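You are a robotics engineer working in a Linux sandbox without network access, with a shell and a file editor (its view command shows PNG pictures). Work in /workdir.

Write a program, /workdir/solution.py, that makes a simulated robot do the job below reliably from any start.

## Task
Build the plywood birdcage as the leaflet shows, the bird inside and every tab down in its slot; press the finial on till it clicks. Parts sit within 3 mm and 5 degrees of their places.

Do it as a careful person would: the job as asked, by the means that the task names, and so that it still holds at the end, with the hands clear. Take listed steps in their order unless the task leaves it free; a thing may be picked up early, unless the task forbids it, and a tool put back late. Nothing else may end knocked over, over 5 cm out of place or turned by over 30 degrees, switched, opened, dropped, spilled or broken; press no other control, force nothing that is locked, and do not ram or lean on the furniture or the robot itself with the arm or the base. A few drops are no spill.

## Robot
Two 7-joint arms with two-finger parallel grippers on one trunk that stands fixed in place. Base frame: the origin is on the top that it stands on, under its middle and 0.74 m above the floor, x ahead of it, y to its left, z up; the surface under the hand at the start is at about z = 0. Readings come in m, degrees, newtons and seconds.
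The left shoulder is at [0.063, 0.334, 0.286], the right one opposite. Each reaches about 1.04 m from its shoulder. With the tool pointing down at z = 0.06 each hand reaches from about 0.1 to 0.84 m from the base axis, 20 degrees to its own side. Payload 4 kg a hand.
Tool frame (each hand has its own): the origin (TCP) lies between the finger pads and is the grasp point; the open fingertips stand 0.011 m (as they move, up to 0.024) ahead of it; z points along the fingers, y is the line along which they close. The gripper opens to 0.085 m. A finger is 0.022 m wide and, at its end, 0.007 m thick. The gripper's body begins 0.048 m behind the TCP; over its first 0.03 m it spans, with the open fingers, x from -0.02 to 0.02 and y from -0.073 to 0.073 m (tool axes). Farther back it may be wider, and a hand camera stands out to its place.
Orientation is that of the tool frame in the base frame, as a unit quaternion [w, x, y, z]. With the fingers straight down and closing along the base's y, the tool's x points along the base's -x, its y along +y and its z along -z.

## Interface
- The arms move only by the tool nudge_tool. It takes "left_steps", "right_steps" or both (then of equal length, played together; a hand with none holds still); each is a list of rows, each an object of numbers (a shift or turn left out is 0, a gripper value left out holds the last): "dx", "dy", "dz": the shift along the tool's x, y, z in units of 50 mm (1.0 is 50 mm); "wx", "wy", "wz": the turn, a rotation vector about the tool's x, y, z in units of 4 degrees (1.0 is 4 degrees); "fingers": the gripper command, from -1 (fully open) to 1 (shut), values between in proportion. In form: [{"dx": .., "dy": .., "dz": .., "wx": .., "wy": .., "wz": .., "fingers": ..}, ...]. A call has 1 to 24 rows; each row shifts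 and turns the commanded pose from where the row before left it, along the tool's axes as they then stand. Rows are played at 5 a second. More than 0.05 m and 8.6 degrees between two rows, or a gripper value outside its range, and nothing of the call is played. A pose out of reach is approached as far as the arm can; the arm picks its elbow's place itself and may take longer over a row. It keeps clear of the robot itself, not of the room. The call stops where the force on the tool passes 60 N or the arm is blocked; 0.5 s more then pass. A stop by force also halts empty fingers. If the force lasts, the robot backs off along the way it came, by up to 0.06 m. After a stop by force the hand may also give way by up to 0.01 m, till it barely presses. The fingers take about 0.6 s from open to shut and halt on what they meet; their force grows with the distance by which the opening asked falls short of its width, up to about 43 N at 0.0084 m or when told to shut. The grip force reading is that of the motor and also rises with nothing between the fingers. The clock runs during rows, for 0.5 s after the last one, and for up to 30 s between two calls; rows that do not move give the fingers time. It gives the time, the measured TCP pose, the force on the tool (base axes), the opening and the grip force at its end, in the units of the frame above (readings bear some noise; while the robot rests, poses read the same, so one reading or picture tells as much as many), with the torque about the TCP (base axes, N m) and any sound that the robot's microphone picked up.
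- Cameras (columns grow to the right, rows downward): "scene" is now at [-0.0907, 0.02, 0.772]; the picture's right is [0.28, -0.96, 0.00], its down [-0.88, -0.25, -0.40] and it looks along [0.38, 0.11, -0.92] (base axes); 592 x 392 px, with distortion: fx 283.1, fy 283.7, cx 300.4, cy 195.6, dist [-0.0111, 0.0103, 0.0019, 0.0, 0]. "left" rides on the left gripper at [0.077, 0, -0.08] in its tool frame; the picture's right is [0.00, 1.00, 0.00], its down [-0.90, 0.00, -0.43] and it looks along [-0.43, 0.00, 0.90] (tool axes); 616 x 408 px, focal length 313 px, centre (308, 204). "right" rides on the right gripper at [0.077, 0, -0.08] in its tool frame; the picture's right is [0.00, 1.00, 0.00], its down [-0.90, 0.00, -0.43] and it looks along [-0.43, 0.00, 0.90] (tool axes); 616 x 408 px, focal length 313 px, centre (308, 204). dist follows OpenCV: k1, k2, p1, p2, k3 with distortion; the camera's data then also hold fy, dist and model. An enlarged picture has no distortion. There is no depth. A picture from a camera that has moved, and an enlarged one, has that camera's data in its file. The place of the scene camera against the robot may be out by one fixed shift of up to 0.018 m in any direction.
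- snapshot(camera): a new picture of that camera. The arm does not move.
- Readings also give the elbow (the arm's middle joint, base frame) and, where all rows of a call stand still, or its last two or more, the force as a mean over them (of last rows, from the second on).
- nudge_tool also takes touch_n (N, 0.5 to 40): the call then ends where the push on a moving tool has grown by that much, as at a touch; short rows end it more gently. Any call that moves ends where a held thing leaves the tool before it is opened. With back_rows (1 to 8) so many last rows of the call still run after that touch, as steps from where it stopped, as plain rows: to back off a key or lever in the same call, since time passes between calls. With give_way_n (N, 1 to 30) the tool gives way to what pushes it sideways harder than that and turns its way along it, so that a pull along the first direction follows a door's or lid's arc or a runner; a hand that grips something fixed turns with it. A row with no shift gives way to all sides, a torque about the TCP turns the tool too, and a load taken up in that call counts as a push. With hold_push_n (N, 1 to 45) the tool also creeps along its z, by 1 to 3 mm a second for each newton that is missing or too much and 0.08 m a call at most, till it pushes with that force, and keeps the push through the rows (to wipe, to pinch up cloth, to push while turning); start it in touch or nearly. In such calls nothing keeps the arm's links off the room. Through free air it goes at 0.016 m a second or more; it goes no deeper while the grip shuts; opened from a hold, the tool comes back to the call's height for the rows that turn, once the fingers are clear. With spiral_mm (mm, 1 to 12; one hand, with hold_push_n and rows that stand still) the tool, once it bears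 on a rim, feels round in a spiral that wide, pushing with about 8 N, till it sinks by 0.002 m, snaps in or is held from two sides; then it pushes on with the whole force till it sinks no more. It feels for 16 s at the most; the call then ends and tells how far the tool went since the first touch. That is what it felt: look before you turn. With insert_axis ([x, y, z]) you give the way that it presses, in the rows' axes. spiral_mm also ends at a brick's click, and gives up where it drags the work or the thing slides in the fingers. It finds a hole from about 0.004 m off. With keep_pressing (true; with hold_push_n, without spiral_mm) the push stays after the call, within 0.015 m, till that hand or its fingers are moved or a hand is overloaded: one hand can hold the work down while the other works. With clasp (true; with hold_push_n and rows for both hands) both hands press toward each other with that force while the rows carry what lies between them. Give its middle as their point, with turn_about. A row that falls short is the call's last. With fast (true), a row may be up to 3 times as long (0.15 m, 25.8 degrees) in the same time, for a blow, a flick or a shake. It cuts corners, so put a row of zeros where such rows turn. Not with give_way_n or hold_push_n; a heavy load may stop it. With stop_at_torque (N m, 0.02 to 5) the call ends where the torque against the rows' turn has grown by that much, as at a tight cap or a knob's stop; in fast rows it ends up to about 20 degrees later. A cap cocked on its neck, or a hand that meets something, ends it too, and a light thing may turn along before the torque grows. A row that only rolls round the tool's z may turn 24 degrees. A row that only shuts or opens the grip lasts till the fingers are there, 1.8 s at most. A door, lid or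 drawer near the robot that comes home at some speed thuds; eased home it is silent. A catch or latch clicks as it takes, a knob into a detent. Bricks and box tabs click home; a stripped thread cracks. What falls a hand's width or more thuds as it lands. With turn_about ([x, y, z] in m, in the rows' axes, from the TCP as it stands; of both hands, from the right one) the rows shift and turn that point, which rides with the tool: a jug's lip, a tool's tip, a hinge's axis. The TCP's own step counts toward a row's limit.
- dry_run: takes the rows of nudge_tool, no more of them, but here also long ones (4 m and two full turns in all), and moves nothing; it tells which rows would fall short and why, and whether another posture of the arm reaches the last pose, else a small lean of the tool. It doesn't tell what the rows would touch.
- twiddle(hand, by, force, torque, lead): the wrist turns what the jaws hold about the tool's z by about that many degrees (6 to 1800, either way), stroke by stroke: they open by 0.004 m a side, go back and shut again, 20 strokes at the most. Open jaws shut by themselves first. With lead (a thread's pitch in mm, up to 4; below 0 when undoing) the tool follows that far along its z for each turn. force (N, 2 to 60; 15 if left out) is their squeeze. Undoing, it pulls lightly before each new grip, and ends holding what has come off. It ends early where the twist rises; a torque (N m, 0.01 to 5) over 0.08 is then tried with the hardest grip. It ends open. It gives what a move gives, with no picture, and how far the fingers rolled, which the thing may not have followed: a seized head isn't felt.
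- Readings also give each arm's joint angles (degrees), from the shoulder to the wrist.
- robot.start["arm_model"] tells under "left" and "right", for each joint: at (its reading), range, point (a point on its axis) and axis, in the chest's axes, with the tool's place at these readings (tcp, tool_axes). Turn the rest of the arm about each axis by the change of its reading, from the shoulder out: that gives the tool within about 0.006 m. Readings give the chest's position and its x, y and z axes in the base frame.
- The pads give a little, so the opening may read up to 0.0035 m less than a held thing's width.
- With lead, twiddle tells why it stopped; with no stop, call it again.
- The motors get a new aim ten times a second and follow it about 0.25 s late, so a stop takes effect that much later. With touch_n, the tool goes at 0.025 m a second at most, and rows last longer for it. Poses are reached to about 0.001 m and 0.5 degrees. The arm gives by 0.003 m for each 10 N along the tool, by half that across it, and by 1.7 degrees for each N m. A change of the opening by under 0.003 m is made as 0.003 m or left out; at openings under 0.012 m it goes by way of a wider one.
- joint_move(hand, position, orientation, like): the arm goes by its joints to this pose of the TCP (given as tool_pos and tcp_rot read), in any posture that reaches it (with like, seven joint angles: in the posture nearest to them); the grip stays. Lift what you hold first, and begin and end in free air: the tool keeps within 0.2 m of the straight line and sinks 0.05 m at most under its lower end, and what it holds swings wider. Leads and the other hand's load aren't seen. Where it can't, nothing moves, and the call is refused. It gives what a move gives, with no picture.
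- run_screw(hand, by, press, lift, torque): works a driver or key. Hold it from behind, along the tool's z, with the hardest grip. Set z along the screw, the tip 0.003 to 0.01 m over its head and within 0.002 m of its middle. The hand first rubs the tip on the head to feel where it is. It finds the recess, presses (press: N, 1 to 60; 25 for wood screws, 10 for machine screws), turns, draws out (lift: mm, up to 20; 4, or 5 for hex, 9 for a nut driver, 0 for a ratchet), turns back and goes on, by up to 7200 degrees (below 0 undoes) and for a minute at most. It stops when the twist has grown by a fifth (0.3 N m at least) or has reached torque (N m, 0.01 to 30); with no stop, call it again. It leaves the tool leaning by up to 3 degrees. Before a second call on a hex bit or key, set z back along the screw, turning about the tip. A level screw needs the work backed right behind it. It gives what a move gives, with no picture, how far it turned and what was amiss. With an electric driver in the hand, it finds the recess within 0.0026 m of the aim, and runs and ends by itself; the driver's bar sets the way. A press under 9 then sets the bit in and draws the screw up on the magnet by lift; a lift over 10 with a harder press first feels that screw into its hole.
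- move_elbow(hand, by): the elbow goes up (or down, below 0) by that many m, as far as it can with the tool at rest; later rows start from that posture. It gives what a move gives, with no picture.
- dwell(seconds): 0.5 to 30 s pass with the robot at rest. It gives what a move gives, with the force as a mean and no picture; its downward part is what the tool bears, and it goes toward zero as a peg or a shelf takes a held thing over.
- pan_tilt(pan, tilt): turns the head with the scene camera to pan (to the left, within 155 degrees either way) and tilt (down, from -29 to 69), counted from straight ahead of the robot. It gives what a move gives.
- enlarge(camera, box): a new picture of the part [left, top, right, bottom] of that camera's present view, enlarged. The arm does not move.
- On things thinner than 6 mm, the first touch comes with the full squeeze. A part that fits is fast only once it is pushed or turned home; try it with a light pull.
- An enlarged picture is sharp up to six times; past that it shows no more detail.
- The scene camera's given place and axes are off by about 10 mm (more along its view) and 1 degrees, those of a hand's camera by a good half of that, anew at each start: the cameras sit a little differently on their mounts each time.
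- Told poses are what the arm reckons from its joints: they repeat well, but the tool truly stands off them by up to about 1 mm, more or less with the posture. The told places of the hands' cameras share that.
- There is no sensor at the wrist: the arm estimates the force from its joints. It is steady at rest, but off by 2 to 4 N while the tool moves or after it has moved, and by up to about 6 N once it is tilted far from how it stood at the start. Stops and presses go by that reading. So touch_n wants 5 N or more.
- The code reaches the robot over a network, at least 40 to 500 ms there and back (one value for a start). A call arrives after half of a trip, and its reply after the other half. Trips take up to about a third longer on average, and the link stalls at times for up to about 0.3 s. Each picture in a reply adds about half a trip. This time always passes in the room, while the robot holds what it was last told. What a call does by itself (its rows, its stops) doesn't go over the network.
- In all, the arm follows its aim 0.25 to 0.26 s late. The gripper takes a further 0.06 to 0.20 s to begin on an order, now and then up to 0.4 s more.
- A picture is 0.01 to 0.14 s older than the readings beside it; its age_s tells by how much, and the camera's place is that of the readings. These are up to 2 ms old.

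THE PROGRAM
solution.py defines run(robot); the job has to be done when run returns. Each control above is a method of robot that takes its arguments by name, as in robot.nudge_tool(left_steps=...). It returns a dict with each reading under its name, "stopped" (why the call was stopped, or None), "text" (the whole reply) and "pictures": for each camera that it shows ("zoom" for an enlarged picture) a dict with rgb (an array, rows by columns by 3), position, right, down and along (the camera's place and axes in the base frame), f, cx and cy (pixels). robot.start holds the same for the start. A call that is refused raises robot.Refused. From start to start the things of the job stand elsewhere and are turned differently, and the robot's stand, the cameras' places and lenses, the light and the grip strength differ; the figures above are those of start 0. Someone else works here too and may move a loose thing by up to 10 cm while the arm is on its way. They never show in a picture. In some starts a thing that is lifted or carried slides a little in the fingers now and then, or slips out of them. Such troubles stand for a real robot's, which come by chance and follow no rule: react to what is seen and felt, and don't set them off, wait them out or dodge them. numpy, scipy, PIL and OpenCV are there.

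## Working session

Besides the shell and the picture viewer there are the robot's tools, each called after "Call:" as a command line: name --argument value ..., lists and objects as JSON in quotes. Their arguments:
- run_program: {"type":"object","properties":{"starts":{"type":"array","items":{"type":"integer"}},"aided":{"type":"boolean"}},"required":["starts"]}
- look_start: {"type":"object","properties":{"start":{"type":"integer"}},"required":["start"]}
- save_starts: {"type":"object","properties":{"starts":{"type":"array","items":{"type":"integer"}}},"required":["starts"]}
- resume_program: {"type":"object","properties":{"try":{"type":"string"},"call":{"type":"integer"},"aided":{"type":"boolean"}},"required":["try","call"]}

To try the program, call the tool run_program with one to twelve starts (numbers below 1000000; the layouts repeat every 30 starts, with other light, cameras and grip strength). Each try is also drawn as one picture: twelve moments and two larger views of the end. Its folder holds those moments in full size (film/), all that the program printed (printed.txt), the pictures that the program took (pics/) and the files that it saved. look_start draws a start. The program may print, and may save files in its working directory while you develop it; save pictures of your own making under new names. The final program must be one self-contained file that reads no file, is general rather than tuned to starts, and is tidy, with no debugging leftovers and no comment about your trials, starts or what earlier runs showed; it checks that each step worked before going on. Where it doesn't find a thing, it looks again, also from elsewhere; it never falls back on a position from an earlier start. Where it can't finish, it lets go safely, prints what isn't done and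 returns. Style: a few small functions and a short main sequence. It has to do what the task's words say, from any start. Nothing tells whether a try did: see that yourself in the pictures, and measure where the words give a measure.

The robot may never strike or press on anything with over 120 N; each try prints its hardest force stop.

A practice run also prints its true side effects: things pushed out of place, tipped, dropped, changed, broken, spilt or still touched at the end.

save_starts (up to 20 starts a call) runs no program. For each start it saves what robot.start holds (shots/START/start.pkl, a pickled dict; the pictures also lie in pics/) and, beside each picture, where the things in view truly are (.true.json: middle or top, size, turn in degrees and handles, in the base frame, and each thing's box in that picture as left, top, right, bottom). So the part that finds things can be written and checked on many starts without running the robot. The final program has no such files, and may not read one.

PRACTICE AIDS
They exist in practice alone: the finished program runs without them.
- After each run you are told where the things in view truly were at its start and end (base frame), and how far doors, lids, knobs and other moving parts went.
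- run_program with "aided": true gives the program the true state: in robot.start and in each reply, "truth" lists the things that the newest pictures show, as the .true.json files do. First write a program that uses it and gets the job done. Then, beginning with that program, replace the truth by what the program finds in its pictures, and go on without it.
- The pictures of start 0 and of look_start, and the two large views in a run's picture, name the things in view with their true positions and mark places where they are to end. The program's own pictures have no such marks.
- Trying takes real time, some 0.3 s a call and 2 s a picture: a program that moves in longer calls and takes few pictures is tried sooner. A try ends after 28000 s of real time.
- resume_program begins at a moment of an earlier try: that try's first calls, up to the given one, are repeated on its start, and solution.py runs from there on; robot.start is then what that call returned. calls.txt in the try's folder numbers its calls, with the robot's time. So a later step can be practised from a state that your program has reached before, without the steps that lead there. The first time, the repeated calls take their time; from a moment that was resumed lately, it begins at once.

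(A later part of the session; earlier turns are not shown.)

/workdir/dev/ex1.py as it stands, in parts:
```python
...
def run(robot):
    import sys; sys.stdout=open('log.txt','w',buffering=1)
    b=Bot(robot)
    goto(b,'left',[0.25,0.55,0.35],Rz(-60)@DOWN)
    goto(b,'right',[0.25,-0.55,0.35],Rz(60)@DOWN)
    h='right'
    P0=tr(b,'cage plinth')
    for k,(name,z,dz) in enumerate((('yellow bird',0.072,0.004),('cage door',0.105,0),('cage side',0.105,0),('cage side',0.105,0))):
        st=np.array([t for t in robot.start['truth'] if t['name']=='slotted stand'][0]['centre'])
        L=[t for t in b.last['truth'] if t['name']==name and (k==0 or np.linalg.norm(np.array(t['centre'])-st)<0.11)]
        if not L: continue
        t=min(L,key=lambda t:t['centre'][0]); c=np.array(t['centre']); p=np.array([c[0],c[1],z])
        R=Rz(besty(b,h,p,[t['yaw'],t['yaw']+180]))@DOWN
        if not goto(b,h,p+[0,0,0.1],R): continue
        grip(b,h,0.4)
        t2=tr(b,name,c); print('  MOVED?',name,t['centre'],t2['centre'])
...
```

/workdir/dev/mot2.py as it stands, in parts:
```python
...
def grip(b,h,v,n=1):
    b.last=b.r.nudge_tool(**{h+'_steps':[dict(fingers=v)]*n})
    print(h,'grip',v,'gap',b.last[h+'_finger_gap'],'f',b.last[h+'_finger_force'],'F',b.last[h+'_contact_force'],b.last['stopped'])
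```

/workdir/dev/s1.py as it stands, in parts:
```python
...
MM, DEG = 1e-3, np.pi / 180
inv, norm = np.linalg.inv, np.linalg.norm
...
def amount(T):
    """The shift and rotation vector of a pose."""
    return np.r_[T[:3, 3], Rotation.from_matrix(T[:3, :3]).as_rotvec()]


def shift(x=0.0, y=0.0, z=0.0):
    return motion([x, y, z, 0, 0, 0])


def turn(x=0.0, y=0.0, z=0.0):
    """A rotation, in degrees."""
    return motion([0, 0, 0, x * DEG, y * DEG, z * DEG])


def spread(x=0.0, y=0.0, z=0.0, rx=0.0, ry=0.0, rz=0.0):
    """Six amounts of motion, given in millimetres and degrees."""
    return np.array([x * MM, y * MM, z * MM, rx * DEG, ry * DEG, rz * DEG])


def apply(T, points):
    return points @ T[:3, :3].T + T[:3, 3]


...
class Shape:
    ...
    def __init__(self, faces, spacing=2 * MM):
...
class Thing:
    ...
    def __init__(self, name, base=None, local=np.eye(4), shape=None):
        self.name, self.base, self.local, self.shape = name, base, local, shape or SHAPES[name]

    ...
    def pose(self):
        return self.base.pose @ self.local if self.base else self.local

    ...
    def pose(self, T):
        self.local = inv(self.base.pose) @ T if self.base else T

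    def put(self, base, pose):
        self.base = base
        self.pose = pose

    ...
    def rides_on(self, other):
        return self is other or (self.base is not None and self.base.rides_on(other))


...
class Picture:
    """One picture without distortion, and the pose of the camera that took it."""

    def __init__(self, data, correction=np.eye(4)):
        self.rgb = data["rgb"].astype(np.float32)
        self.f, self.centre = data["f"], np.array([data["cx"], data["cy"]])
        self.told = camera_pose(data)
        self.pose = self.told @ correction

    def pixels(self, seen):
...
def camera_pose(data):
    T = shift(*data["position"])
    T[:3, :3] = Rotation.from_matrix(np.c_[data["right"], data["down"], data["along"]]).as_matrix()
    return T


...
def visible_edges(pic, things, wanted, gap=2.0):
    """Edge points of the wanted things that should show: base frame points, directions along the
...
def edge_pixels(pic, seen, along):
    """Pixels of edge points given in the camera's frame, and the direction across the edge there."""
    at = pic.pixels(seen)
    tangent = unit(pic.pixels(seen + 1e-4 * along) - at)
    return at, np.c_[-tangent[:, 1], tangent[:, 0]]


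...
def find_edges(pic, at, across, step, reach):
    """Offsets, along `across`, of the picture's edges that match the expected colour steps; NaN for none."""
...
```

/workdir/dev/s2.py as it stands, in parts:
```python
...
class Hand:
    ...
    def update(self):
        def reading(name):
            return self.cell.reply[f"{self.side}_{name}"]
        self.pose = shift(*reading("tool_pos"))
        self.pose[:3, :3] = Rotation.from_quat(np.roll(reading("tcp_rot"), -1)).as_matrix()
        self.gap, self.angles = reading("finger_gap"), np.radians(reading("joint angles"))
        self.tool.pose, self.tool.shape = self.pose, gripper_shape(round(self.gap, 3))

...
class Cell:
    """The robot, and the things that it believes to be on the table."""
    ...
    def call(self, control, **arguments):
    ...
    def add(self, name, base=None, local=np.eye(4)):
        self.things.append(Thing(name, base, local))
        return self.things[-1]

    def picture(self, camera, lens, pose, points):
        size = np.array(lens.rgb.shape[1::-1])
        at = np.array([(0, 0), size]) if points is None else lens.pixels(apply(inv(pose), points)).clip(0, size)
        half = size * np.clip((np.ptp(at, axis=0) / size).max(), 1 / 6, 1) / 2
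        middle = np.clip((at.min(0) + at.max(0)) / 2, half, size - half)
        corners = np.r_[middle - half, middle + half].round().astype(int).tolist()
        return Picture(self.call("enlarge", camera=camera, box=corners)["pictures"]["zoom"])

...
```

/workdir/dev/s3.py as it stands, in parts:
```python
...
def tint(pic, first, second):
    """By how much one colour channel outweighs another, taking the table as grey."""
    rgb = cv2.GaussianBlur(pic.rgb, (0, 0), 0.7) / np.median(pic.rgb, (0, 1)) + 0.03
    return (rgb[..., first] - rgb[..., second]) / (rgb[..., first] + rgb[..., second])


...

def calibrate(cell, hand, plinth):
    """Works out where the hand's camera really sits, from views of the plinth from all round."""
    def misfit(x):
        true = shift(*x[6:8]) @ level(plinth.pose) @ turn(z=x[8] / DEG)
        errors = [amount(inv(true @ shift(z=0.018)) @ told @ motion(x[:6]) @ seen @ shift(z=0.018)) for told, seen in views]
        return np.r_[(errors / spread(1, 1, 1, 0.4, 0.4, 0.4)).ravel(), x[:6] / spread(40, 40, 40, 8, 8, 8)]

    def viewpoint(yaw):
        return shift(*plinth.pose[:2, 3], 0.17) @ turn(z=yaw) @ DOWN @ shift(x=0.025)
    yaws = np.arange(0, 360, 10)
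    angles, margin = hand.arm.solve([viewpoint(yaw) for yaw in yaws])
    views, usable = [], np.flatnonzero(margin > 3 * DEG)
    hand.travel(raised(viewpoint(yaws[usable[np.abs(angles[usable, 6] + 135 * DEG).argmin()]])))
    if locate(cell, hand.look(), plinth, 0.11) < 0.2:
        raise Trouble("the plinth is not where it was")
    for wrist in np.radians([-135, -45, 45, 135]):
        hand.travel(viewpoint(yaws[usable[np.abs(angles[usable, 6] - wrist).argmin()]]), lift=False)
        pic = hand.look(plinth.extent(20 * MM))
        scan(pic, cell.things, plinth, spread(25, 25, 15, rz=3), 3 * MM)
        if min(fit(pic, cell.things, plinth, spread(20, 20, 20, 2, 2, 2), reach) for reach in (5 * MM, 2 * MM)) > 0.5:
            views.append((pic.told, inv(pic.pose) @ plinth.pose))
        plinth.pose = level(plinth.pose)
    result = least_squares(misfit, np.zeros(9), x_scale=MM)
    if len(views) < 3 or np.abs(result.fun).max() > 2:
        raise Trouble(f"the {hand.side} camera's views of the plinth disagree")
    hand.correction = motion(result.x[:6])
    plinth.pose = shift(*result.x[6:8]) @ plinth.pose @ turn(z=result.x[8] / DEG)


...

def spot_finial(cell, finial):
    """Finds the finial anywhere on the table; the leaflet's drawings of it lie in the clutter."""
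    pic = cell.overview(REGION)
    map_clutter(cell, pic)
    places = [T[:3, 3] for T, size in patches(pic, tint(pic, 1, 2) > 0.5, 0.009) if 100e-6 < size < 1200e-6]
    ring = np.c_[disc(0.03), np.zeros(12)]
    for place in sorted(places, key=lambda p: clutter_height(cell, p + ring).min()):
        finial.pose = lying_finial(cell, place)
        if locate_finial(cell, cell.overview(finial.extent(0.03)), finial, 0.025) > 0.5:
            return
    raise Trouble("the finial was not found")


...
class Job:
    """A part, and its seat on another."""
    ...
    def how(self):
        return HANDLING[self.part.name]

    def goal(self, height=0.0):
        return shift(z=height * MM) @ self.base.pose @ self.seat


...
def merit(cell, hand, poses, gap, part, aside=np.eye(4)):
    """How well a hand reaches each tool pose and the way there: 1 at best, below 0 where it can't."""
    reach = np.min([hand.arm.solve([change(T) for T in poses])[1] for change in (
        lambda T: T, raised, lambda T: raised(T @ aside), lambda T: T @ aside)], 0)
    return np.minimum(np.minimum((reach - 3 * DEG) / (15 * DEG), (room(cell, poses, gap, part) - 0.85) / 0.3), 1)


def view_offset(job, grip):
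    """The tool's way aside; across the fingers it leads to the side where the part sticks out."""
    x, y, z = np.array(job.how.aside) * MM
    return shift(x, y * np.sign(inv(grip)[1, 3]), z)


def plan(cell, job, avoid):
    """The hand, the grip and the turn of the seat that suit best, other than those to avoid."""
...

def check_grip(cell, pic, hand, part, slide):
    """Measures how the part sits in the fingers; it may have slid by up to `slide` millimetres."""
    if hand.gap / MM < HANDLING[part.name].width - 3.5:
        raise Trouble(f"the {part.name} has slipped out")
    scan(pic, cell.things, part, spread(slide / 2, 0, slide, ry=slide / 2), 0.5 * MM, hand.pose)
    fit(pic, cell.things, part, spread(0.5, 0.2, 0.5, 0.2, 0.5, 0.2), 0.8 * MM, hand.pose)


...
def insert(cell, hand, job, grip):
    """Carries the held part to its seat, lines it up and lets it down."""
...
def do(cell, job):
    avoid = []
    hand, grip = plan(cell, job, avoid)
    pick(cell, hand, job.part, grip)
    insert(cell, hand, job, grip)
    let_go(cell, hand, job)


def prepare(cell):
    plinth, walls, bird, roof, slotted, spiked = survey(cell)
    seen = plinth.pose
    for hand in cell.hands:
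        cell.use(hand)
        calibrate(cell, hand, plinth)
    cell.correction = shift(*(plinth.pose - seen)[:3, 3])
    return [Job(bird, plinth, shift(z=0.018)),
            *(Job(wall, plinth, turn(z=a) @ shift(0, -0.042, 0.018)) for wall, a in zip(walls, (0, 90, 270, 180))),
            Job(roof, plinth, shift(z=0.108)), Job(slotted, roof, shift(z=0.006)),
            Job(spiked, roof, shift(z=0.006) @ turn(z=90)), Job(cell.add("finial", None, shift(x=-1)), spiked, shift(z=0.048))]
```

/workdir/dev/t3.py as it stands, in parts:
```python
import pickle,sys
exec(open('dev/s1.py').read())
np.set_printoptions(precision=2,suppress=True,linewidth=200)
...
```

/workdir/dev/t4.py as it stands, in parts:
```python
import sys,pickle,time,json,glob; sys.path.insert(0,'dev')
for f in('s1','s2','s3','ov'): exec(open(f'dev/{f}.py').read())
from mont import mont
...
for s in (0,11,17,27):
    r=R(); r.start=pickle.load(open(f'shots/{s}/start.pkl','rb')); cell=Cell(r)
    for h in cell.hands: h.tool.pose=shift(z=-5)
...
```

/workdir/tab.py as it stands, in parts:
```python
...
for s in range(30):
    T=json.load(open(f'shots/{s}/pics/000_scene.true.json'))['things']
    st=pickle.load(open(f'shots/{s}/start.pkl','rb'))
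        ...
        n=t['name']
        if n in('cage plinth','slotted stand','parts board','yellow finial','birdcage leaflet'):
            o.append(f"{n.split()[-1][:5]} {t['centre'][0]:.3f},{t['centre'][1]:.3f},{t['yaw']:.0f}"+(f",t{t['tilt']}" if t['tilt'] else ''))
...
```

View /workdir/pics/a.png

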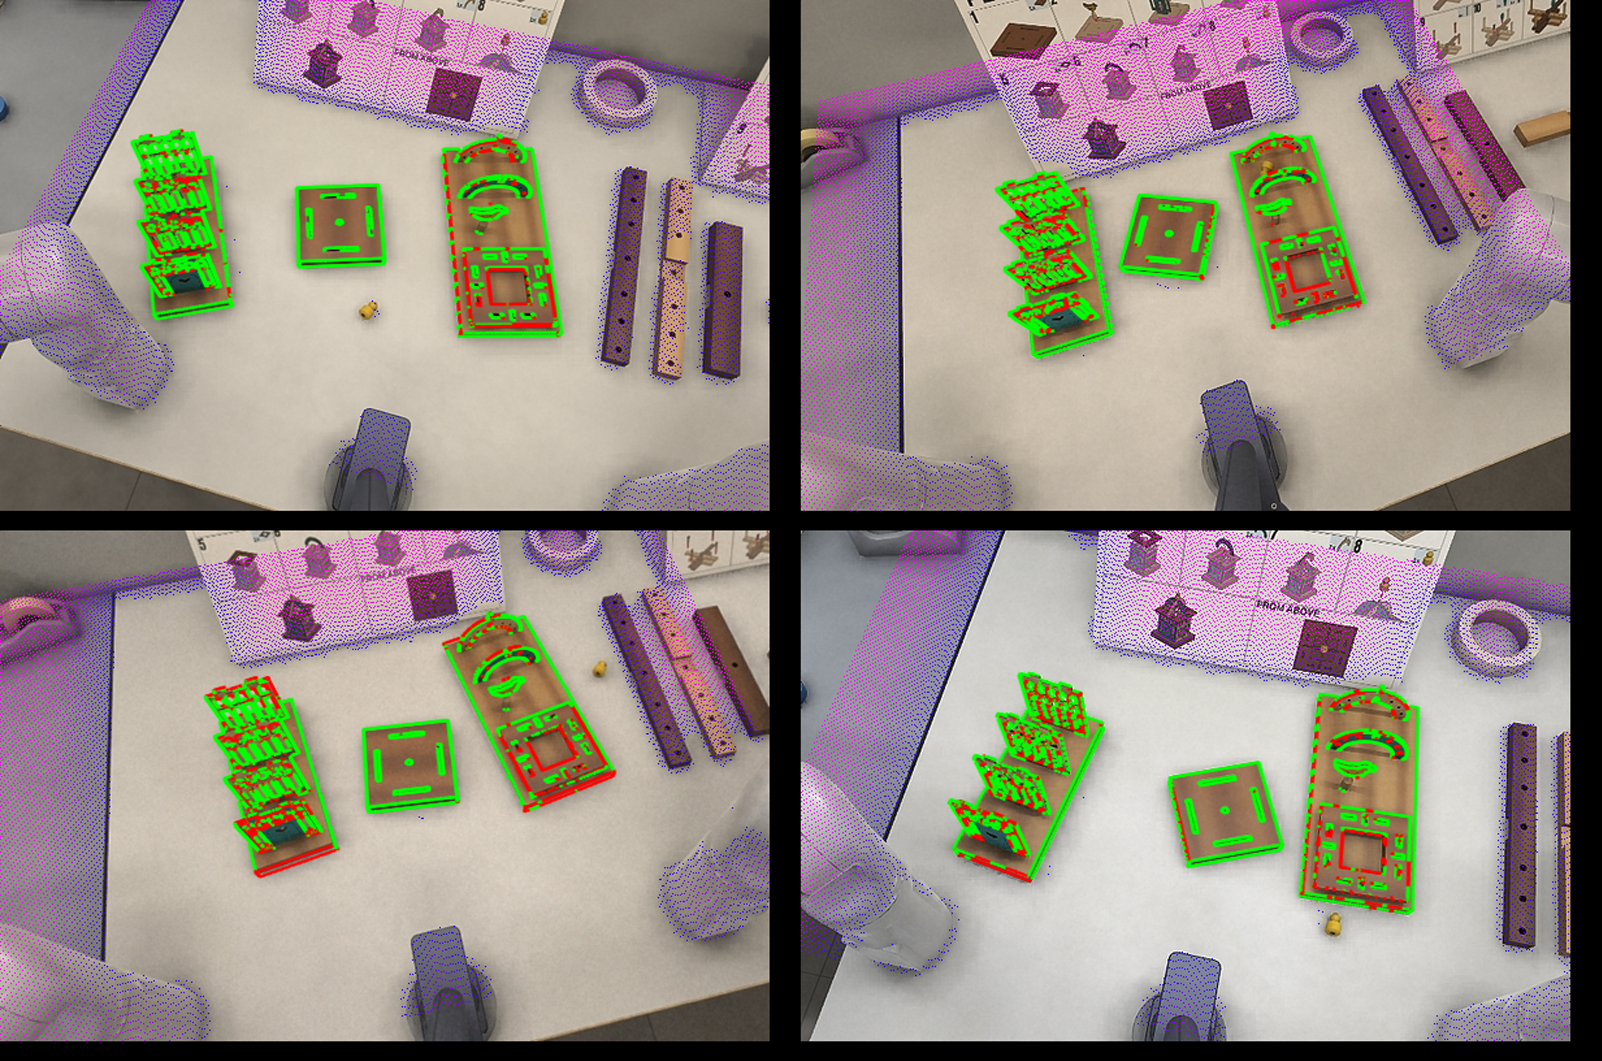

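```bash
cd /workdir; python3 - <<'E'
s=open('dev/s3.py').read()
s=s.replace('/ np.median(pic.rgb, (0, 1)) + 0.03','/ pic.grey + 0.03')
s=s.replace('''    cell.correction = shift(*(plinth.pose - seen)[:3, 3])
''','''    cell.correction = shift(*(plinth.pose - seen)[:3, 3])
    for base in (walls[0].base, bird.base):
        base.pose = cell.correction @ base.pose
''')
open('dev/s3.py','w').write(s)
s=open('dev/s2.py').read()
s=s.replace('''        return Picture(self.call("enlarge", camera=camera, box=corners)["pictures"]["zoom"])''','''        pic = Picture(self.call("enlarge", camera=camera, box=corners)["pictures"]["zoom"])
        pic.grey = lens.grey
        return pic''')
open('dev/s2.py','w').write(s)
s=open('dev/s1.py').read()
s=s.replace('''    def __init__(self, data, correction=np.eye(4)):
        self.rgb = data["rgb"].astype(np.float32)
''','''    def __init__(self, data):
        self.rgb = data["rgb"].astype(np.float32)
        self.grey = np.median(self.rgb, (0, 1))
''').replace('''        self.told = camera_pose(data)
        self.pose = self.told @ correction
''','''        self.pose = self.told = camera_pose(data)
''')
open('dev/s1.py','w').write(s)
E
cat > dev/hook.py <<'E'


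# ================================================================ development hooks (not in the final program)
import sys as _sys, pickle as _pickle, time as _time, os as _os, copyreg as _copyreg
_LOG = open('log.txt', 'w', buffering=1) if 'OFFLINE' not in globals() else _sys.stdout
_S = dict(calls=0, pic=0, cell=None, clock=0, truth=None, depth=0, ov={})
def _log(*a): print('%3d %5.0f' % (_S['calls'], _S['clock']), '  ' * _S['depth'], *a, file=_LOG)
def _v(v): return '[' + ' '.join('%.2f' % x for x in v) + ']'
def _a(T): return _v(amount(T) / spread(1, 1, 1, 1, 1, 1))
def _p(T): return _v(np.r_[T[:3, 3] * 1000, Rotation.from_matrix(T[:3, :3]).as_euler('xyz', degrees=True)])
def _overlay(pic, things, wanted):
    im = np.clip(pic.rgb[..., ::-1], 0, 255).astype(np.uint8).copy() if pic.n not in _S['ov'] else _S['ov'][pic.n]
    pts, along, step = visible_edges(pic, things, wanted)
    if len(pts):
        at, across = edge_pixels(pic, apply(inv(pic.pose), pts), along @ pic.pose[:3, :3])
        for u, o in zip(at, find_edges(pic, at, across, step, 2.5)):
            cv2.circle(im, (int(u[0]*16), int(u[1]*16)), 10, (0,255,0) if abs(o) < 1.2 else (0,0,255), -1, cv2.LINE_AA, 4)
    _S['ov'] = {pic.n: im}
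    cv2.imwrite('ov%03d.jpg' % pic.n, im)
_call = Cell.call
def _call2(self, control, **kw):
    _S['calls'] += 1; _S['cell'] = self
    r = _call(self, control, **kw)
    _S['clock'] = r.get('clock', _S['clock']); _S['truth'] = r.get('truth', _S['truth'])
    extra = [l for l in r['text'].split('\n') if not l.startswith(('left_', 'right_', 'clock', 'chest', 'head pan'))] if control != 'enlarge' else []
    if extra: _log('!', control, ' | '.join(l[:110] for l in extra), [r.get(h + '_contact_force') for h in ('left', 'right') if h + '_steps' in kw], [k for k in r if k.startswith('sound')])
    return r
Cell.call = _call2
_picture = Cell.picture
def _picture2(self, *a):
    pic = _picture(self, *a); pic.n = _S['calls']; cv2.imwrite('ov%03d.jpg' % pic.n, pic.rgb[..., ::-1]); return pic
Cell.picture = _picture2
def _dump(pic, things, thing, name):
    if getattr(pic, 'dumped', 0) < 4:
        pic.dumped = getattr(pic, 'dumped', 0) + 1; cv2.imwrite('raw%03d.png' % pic.n, pic.rgb[..., ::-1]) if pic.dumped == 1 else 0
        _pickle.dump(dict(pic={k: v for k, v in pic.__dict__.items() if k != 'rgb'}, thing=things.index(thing), gaps=[h.gap for h in _S['cell'].hands],
                          things=[(t.name, things.index(t.base) if t.base else None, t.local) for t in things]), open('st%03d_%d.pkl' % (pic.n, pic.dumped), 'wb'))
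_scan, _fit = scan, fit
def scan(pic, things, thing, span, tolerance, frame=None, wanted=None):
    _dump(pic, things, thing, 'scan'); b = thing.pose; r = _scan(pic, things, thing, span, tolerance, frame, wanted)
    if not _S.get('quiet'): _log('scan', thing.name, '%.2f' % r, _a(inv(b) @ thing.pose))
    return r
def fit(pic, things, thing, slack, reach=2 * MM, frame=None, wanted=None):
    _dump(pic, things, thing, 'fit'); b = thing.pose; r = _fit(pic, things, thing, slack, reach, frame, wanted)
    if not _S.get('quiet'):
        _log('fit ', thing.name, '%.2f' % r, _a(inv(b) @ thing.pose), '->', _p(thing.pose)); _overlay(pic, things, wanted or [t for t in things if t.rides_on(thing)])
    return r
_best_of = best_of
def best_of(thing, guesses, judge):
    q = _S.get('quiet'); _S['quiet'] = 1; r = _best_of(thing, guesses, judge); _S['quiet'] = q; _log('best', thing.name, len(guesses), '%.2f' % r, _p(thing.pose)); return r
_NAMES = {'door': 'cage door', 'side': 'cage side', 'bird': 'yellow bird', 'finial': 'yellow finial', 'plinth': 'cage plinth'}
def _truth(part):
    L = [t for t in _S['truth'] or [] if t['name'] == _NAMES.get(part.name, part.name)]
    if not L: return ''
    c = apply(part.pose, (part.shape.low + part.shape.high) / 2); t = min(L, key=lambda t: norm(t['centre'] - c))
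    return 'TRUE %s-est %s yaw %s tilt %s' % (part.name, _v((t['centre'] - c) * 1000), t.get('yaw'), t.get('tilt'))
def _wrap(name, after=None):
    if name not in globals(): return
    f = globals()[name]
    def g(*a, **k):
        _log(name, *[x.name if isinstance(x, Thing) else x.part.name if isinstance(x, Job) else x.side if isinstance(x, Hand) else x for x in a if isinstance(x, (Thing, Job, Hand, int, float, tuple))])
        _S['depth'] += 1; c = _S['calls']
        try: r = f(*a, **k)
        except Trouble as e: _log('TROUBLE', e); raise
        finally: _S['depth'] -= 1
        if after: _log('  =', after(r, *a), 'calls', _S['calls'] - c)
        return r
    globals()[name] = g
_wrap('calibrate', lambda r, cell, hand, pl: _a(hand.correction) + _p(pl.pose) + _truth(pl))
_wrap('plan', lambda r, cell, job, *a: r[0].side + ' grip ' + _p(r[1]) + ' seat ' + _p(job.seat))
_wrap('pick', lambda r, cell, hand, part, grip: 'gap %s inhand %s J %s %s' % (hand.gap, _a(part.local @ grip), np.degrees(hand.angles).round().tolist(), _truth(part)))
_wrap('settle', lambda r, hand, job, height, *a: _a(inv(job.goal(height)) @ job.part.pose))
_wrap('check_grip', lambda r, cell, pic, hand, part, *a: _truth(part))
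_wrap('insert', lambda r, cell, hand, job, grip: _a(inv(job.goal()) @ job.part.pose) + ' J %s ' % np.degrees(hand.angles).round().tolist() + _truth(job.part))
_wrap('let_go', lambda r, cell, hand, job: _a(inv(job.goal()) @ job.part.pose) + _truth(job.part))
for _n in ('spot_finial', 'recover', 'relay', 'press', 'hand_over', 'find_fallen', 'inspect'): _wrap(_n)

def _save(cell, jobs, k):
    T = cell.things; ix = lambda t: T.index(t) if t else None
    _pickle.dump(dict(calls=_S['calls'], k=k, things=[(t.name, ix(t.base), t.local) for t in T], jobs=[(ix(j.part), ix(j.base), j.seat) for j in jobs],
                      start=_S['start'], corr=[h.correction for h in cell.hands], scene=cell.correction, clutter=cell.clutter,
                      working=cell.hands.index(cell.working)), open('job%d.pkl' % k, 'wb'))
    _log('SAVED job', k, 'at call', _S['calls'])
def _load(robot, path):
    d = _pickle.load(open(path, 'rb')); now = robot.start
    class R: start = d['start']
    cell = Cell(R); cell.robot = robot; _S.update(calls=d['calls'], start=d['start'], cell=cell)
    cell.reply = now if 'left_tool_pos' in now else robot.dwell(seconds=0.5)
    for h, c in zip(cell.hands, d['corr']): h.correction = c; h.update()
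    for name, b, local in d['things'][2:]: cell.add(name, None, local)
    for t, (name, b, local) in zip(cell.things, d['things']): t.base = None if b is None else cell.things[b]
    cell.correction, cell.clutter, cell.working = d['scene'], d['clutter'], cell.hands[d['working']]
    return cell, [Job(cell.things[p], cell.things[b], s) for p, b, s in d['jobs']], d['k']
E
cat > dev/main.py <<'E'


def run(robot):
    if RESUME:
        cell, jobs, first = _load(robot, RESUME)
    else:
        _S['start'] = robot.start
        cell, first = Cell(robot), 0
        jobs = prepare(cell)
    for k, job in enumerate(jobs):
        if first <= k < LAST:
            _save(cell, jobs, k)
            if job.part.name == "finial":
                spot_finial(cell, job.part)
            do(cell, job)
    _save(cell, jobs, min(LAST, 9))
E
cat > dev/mk.sh <<'E'
#!/bin/bash
# usage: mk.sh [resume pickle] [last]
cd /workdir; cat dev/s1.py dev/s2.py dev/s3.py dev/hook.py dev/main.py > solution.py
if [ -n "$1" ] && [ "$1" != "-" ]; then echo "RESUME = '/workdir/$1'" >> solution.py; else echo "RESUME = None" >> solution.py; fi
echo "LAST = ${2:-9}" >> solution.py; python3 -m py_compile solution.py
E
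chmod +x dev/mk.sh; dev/mk.sh
cat > dev/t5.py <<'E'
# planner on the true layouts
import sys,pickle,time,json,glob; sys.path.insert(0,'dev')
for f in('s1','s2','s3','ov'): exec(open(f'dev/{f}.py').read())
class R: pass
for s in range(int(sys.argv[1]),int(sys.argv[2])):
    r=R(); r.start=pickle.load(open(f'shots/{s}/start.pkl','rb')); cell=Cell(r)
    T={t['name'].split()[-1]:t for t in json.load(open(f'shots/{s}/pics/000_scene.true.json'))['things']}
    cell.overview=lambda p:None
    def spot_base(cell,pic,b): t=T[b.name]; y=t['yaw']; b.pose=shift(*t['centre'][:2])@turn(z=(y+45)%90-135 if b.name=='plinth' else y)
    def calibrate(*a): pass
    cell.use=lambda h:None
    jobs=prepare(cell); o=[]; t0=time.time()
    for job in jobs[:8]:
        try:
            av=[]; h,g=plan(cell,job,av); cell.working=h
            o.append('%s%d(%.1f,%.1f)'%(h.side[0],av[0][1],merit(cell,h,[job.part.pose@g],(job.how.width+14)*MM,job.part)[0],merit(cell,h,[job.goal()@g],(job.how.width+14)*MM,job.part,view_offset(job,g))[0]))
        except Trouble as e: o.append('NONE')
        job.part.put(job.base,job.goal())
    fin=jobs[8]; ok=[]
    for h in cell.hands:
        ok.append([round(merit(cell,h,[fin.goal()@turn(z=a)@g for a in fin.how.turns],.032,jobs[7].part,view_offset(fin,g)).max(),1) for g in fin.how.grips])
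    print(s,*o,np.array(ok).tolist(),round(time.time()-t0,1))
E
python3 dev/t5.py 0 15 > /tmp/a & python3 dev/t5.py 15 30 > /tmp/b; wait; cat /tmp/a /tmp/b
```

```text
0 r0(1.0,1.0) r2(1.0,1.0) r2(0.9,1.0) r6(0.9,1.0) l2(0.9,1.0) l1(1.0,1.0) l0(1.0,1.0) l0(1.0,1.0) [[-0.3, -0.2, -0.0], [0.5, 0.2, 0.8]] 14.0
1 l0(1.0,1.0) r0(0.9,1.0) r2(1.0,1.0) r2(1.0,1.0) r2(1.0,1.0) l0(1.0,1.0) r0(0.9,1.0) r0(1.0,1.0) [[0.0, 0.1, 0.3], [0.4, 0.1, 0.7]] 14.3
2 r0(1.0,1.0) r2(1.0,1.0) r2(1.0,1.0) r2(0.9,1.0) l0(1.0,1.0) l0(0.9,0.8) l0(1.0,1.0) l0(1.0,1.0) [[-0.2, -0.3, -0.0], [0.2, 0.2, 0.4]] 15.1
3 l1(1.0,1.0) r0(1.0,1.0) r0(1.0,1.0) r0(1.0,1.0) r0(1.0,1.0) l1(1.0,1.0) l1(1.0,1.0) l0(1.0,1.0) [[-0.2, -0.1, 0.1], [0.0, -0.2, 0.3]] 13.3
4 r0(1.0,1.0) r0(1.0,1.0) r2(0.9,1.0) l0(1.0,1.0) l0(1.0,1.0) l1(1.0,1.0) l0(1.0,1.0) r0(1.0,1.0) [[0.0, -0.2, 0.3], [0.3, 0.1, 0.6]] 16.2
5 l1(1.0,1.0) r0(1.0,1.0) r0(1.0,1.0) r2(1.0,1.0) r2(1.0,1.0) l1(1.0,1.0) l1(1.0,1.0) l1(1.0,1.0) [[-0.2, -0.2, 0.1], [0.2, 0.1, 0.5]] 14.4
6 l0(1.0,1.0) r2(1.0,1.0) r2(1.0,1.0) r2(1.0,1.0) r2(1.0,1.0) r0(0.9,1.0) r0(1.0,1.0) r0(1.0,1.0) [[-0.1, -0.2, 0.1], [0.4, 0.1, 0.6]] 14.2
7 l0(1.0,1.0) r2(1.0,1.0) r2(1.0,1.0) r2(0.9,1.0) l0(1.0,1.0) l0(1.0,1.0) l0(1.0,1.0) r0(1.0,1.0) [[-0.1, -0.2, 0.2], [0.5, 0.1, 0.9]] 14.9
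8 l1(1.0,1.0) r0(1.0,1.0) r0(1.0,1.0) r0(1.0,1.0) r2(1.0,1.0) l1(1.0,1.0) l1(1.0,1.0) l1(1.0,1.0) [[-0.1, -0.1, 0.1], [0.4, 0.1, 0.6]] 13.6
9 l1(1.0,1.0) r2(1.0,1.0) r0(1.0,1.0) r0(1.0,1.0) r0(1.0,1.0) l1(1.0,1.0) l1(1.0,1.0) l0(1.0,1.0) [[-0.2, -0.2, 0.1], [0.0, -0.2, 0.3]] 12.8
10 l1(1.0,1.0) r0(1.0,1.0) r0(1.0,1.0) r0(1.0,1.0) r2(1.0,1.0) l1(1.0,1.0) l1(1.0,1.0) l1(1.0,1.0) [[-0.2, -0.2, -0.0], [0.0, -0.2, 0.2]] 15.7
11 l0(1.0,1.0) r0(1.0,1.0) r0(1.0,1.0) r0(1.0,1.0) r2(1.0,1.0) l0(1.0,1.0) l0(1.0,1.0) r0(1.0,1.0) [[0.0, -0.2, 0.3], [0.1, 0.1, 0.4]] 17.7
12 r0(1.0,1.0) r2(1.0,1.0) r2(1.0,1.0) r2(1.0,1.0) r2(1.0,1.0) l0(1.0,1.0) r0(1.0,1.0) r0(1.0,1.0) [[-0.2, -0.2, -0.1], [-0.0, -0.2, 0.3]] 14.7
13 r0(1.0,1.0) r6(1.0,1.0) r6(1.0,1.0) r6(1.0,1.0) l2(1.0,1.0) r0(1.0,1.0) r0(1.0,1.0) r0(1.0,1.0) [[-0.2, -0.3, -0.2], [0.6, 0.5, 0.9]] 13.6
14 l0(1.0,1.0) r0(1.0,1.0) r0(1.0,1.0) r0(1.0,1.0) r2(1.0,1.0) l1(1.0,1.0) l0(1.0,1.0) r0(1.0,1.0) [[-0.0, -0.1, 0.2], [0.2, -0.1, 0.5]] 15.1
15 l0(1.0,1.0) r0(1.0,1.0) r2(1.0,1.0) r2(1.0,1.0) l0(1.0,1.0) l0(1.0,1.0) l0(1.0,1.0) l0(0.9,1.0) [[0.2, 0.1, 0.5], [0.4, 0.2, 0.7]] 16.7
16 r0(1.0,1.0) r0(1.0,1.0) r2(1.0,1.0) l0(1.0,1.0) l0(1.0,1.0) l1(1.0,1.0) l1(1.0,1.0) r0(1.0,1.0) [[-0.0, -0.0, 0.3], [0.2, -0.1, 0.5]] 16.5
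17 l0(1.0,1.0) r0(1.0,1.0) r0(1.0,1.0) r0(1.0,1.0) r2(1.0,1.0) l1(1.0,1.0) r0(1.0,1.0) r0(1.0,1.0) [[0.0, 0.0, 0.3], [0.0, -0.1, 0.4]] 17.2
18 l1(1.0,1.0) r0(1.0,1.0) r0(1.0,1.0) r0(1.0,1.0) r2(1.0,1.0) l0(1.0,1.0) l0(1.0,1.0) r0(1.0,1.0) [[-0.1, -0.1, 0.1], [-0.0, 0.1, 0.3]] 17.3
19 r0(1.0,1.0) r0(1.0,1.0) r2(1.0,1.0) r6(1.0,1.0) l0(1.0,1.0) l0(1.0,1.0) l0(1.0,1.0) l0(1.0,1.0) [[-0.3, -0.2, -0.1], [0.1, 0.0, 0.4]] 14.2
20 l1(1.0,1.0) r2(1.0,1.0) r2(1.0,1.0) r0(0.9,1.0) r0(1.0,1.0) l0(1.0,1.0) l0(1.0,1.0) r0(1.0,1.0) [[0.3, 0.1, 0.6], [0.3, 0.1, 0.6]] 14.5
21 r0(1.0,1.0) r0(1.0,1.0) r0(1.0,1.0) r0(1.0,1.0) r0(1.0,1.0) l1(1.0,1.0) l0(1.0,1.0) r0(1.0,1.0) [[0.1, 0.0, 0.3], [0.1, -0.0, 0.3]] 14.6
22 r0(1.0,1.0) r0(1.0,1.0) r2(1.0,1.0) r2(1.0,1.0) l0(1.0,1.0) l1(1.0,1.0) l1(1.0,1.0) r0(1.0,1.0) [[-0.2, -0.3, 0.0], [-0.0, 0.0, 0.2]] 16.6
23 r0(1.0,1.0) r2(1.0,1.0) r2(1.0,1.0) r2(0.9,1.0) r6(1.0,1.0) r0(0.3,1.0) r0(1.0,1.0) r0(1.0,1.0) [[-0.2, -0.3, -0.2], [0.3, 0.1, 0.5]] 14.7
24 r0(1.0,1.0) r0(1.0,1.0) r0(1.0,1.0) r0(1.0,1.0) r0(1.0,1.0) l1(1.0,1.0) r0(1.0,1.0) r0(1.0,1.0) [[0.2, -0.1, 0.5], [0.1, 0.2, 0.3]] 17.1
25 l0(1.0,1.0) r0(1.0,1.0) r0(1.0,1.0) r0(1.0,1.0) r0(1.0,1.0) l0(1.0,1.0) l0(1.0,1.0) l0(1.0,1.0) [[-0.2, -0.3, 0.1], [-0.0, -0.1, 0.2]] 16.0
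26 l0(1.0,0.9) r0(1.0,1.0) r0(1.0,1.0) r2(1.0,1.0) r2(1.0,1.0) l1(1.0,1.0) l0(1.0,1.0) l0(1.0,1.0) [[-0.3, -0.3, -0.0], [0.1, 0.0, 0.4]] 16.1
27 r0(1.0,1.0) r0(1.0,1.0) r0(1.0,1.0) r0(1.0,1.0) r2(1.0,1.0) l0(1.0,1.0) l0(1.0,1.0) r0(1.0,1.0) [[-0.1, -0.0, 0.2], [0.0, -0.2, 0.2]] 14.7
28 r0(1.0,1.0) r0(1.0,1.0) r2(1.0,1.0) r6(1.0,1.0) l3(1.0,1.0) l0(1.0,1.0) l0(1.0,1.0) r0(1.0,1.0) [[-0.2, -0.2, -0.0], [0.0, -0.1, 0.3]] 14.6
29 l0(1.0,1.0) r0(1.0,1.0) r0(1.0,1.0) r0(1.0,1.0) r0(1.0,1.0) l1(1.0,1.0) r0(1.0,1.0) r0(1.0,1.0) [[0.1, 0.0, 0.4], [0.1, 0.1, 0.4]] 13.9
```

```bash
cd /workdir; dev/mk.sh - 8
```

```text
(no output)
```

Call:
run_program --starts '[2]' --aided true

```text
start 2: the program crashed; ended at 162 s after 121 calls; force stops 0; side effects: cage side is still touched; picture: runs/015_start2/film.png
truly, at the start (base frame, m): cage plinth middle [0.249, 0.085, 0.009], turned -171.0 degrees; cage door middle [0.248, 0.294, 0.06], turned -98.0 degrees; cage side middle [0.308, 0.285, 0.06], turned -98.0 degrees; cage side middle [0.367, 0.276, 0.06], turned -98.0 degrees; cage side middle [0.426, 0.268, 0.06], turned -98.0 degrees; yellow bird middle [0.298, -0.064, 0.04], turned -88.0 degrees; roof frame middle [0.209, -0.093, 0.025], turned -88.0 degrees; slotted arch middle [0.354, -0.088, 0.035], turned -88.0 degrees; spiked arch middle [0.414, -0.086, 0.04], turned -88.0 degrees; yellow finial middle [0.496, -0.203, 0.008], turned 108.0 degrees; slotted stand middle [0.337, 0.281, 0.009], turned -98.0 degrees; birdcage leaflet middle [0.621, 0.073, 0.133], turned -84.0 degrees; parts board middle [0.291, -0.09, 0.011], turned -88.0 degrees; button tin middle [0.383, 0.65, 0.008], turned -110.0 degrees; dark arm middle [0.388,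 -0.318, 0.008], turned 0.0 degrees; tape dispenser middle [0.678, 0.58, 0.036], turned -76.0 degrees
truly, at the end (base frame, m): cage plinth middle [0.247, 0.085, 0.009], turned -170.0 degrees; cage door middle [0.205, 0.077, 0.074], turned -79.0 degrees; cage side middle [0.307, 0.285, 0.06], turned -98.0 degrees; cage side middle [0.366, 0.276, 0.06], turned -98.0 degrees; cage side middle [0.425, 0.268, 0.06], turned -98.0 degrees; yellow bird middle [0.247, 0.086, 0.044], turned -78.0 degrees; roof frame middle [0.209, -0.093, 0.025], turned -88.0 degrees; slotted arch middle [0.354, -0.088, 0.035], turned -88.0 degrees; spiked arch middle [0.414, -0.086, 0.04], turned -88.0 degrees; yellow finial middle [0.496, -0.203, 0.008], turned 108.0 degrees; parts board middle [0.291, -0.09, 0.011], turned -88.0 degrees; slotted stand middle [0.336, 0.28, 0.009], turned -98.0 degrees; ribbon reel middle [0.268, 0.65, 0.008], turned -75.0 degrees; button tin middle [0.383, 0.65, 0.008], turned -110.0 degrees; birdcage leaflet middle [0.621, 0.073, 0.133], turned -84.0 degrees
truly, parts that move: pink mailer right front ear turns from 90 (shut) to 0 (open) degrees: -0 at the start, -0 to -0 on the way, -0 at the end
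[ WARN:0@13.133] global loadsave.cpp:1063 imwrite_ Unsupported depth image for selected encoder is fallbacked to CV_8U.
Traceback (most recent call last):
  File "solution.py", line 1105, in run
    do(cell, job)
    ~~^^^^^^^^^^^
  File "solution.py", line 981, in do
    insert(cell, hand, job, grip)
    ~~~~~~^^^^^^^^^^^^^^^^^^^^^^^
  File "solution.py", line 1060, in g
    try: r = f(*a, **k)
             ~^^^^^^^^^
  File "solution.py", line 956, in insert
    raise Trouble(f"the {part.name} does not go in")
<run_path>.Trouble: the door does not go in
```

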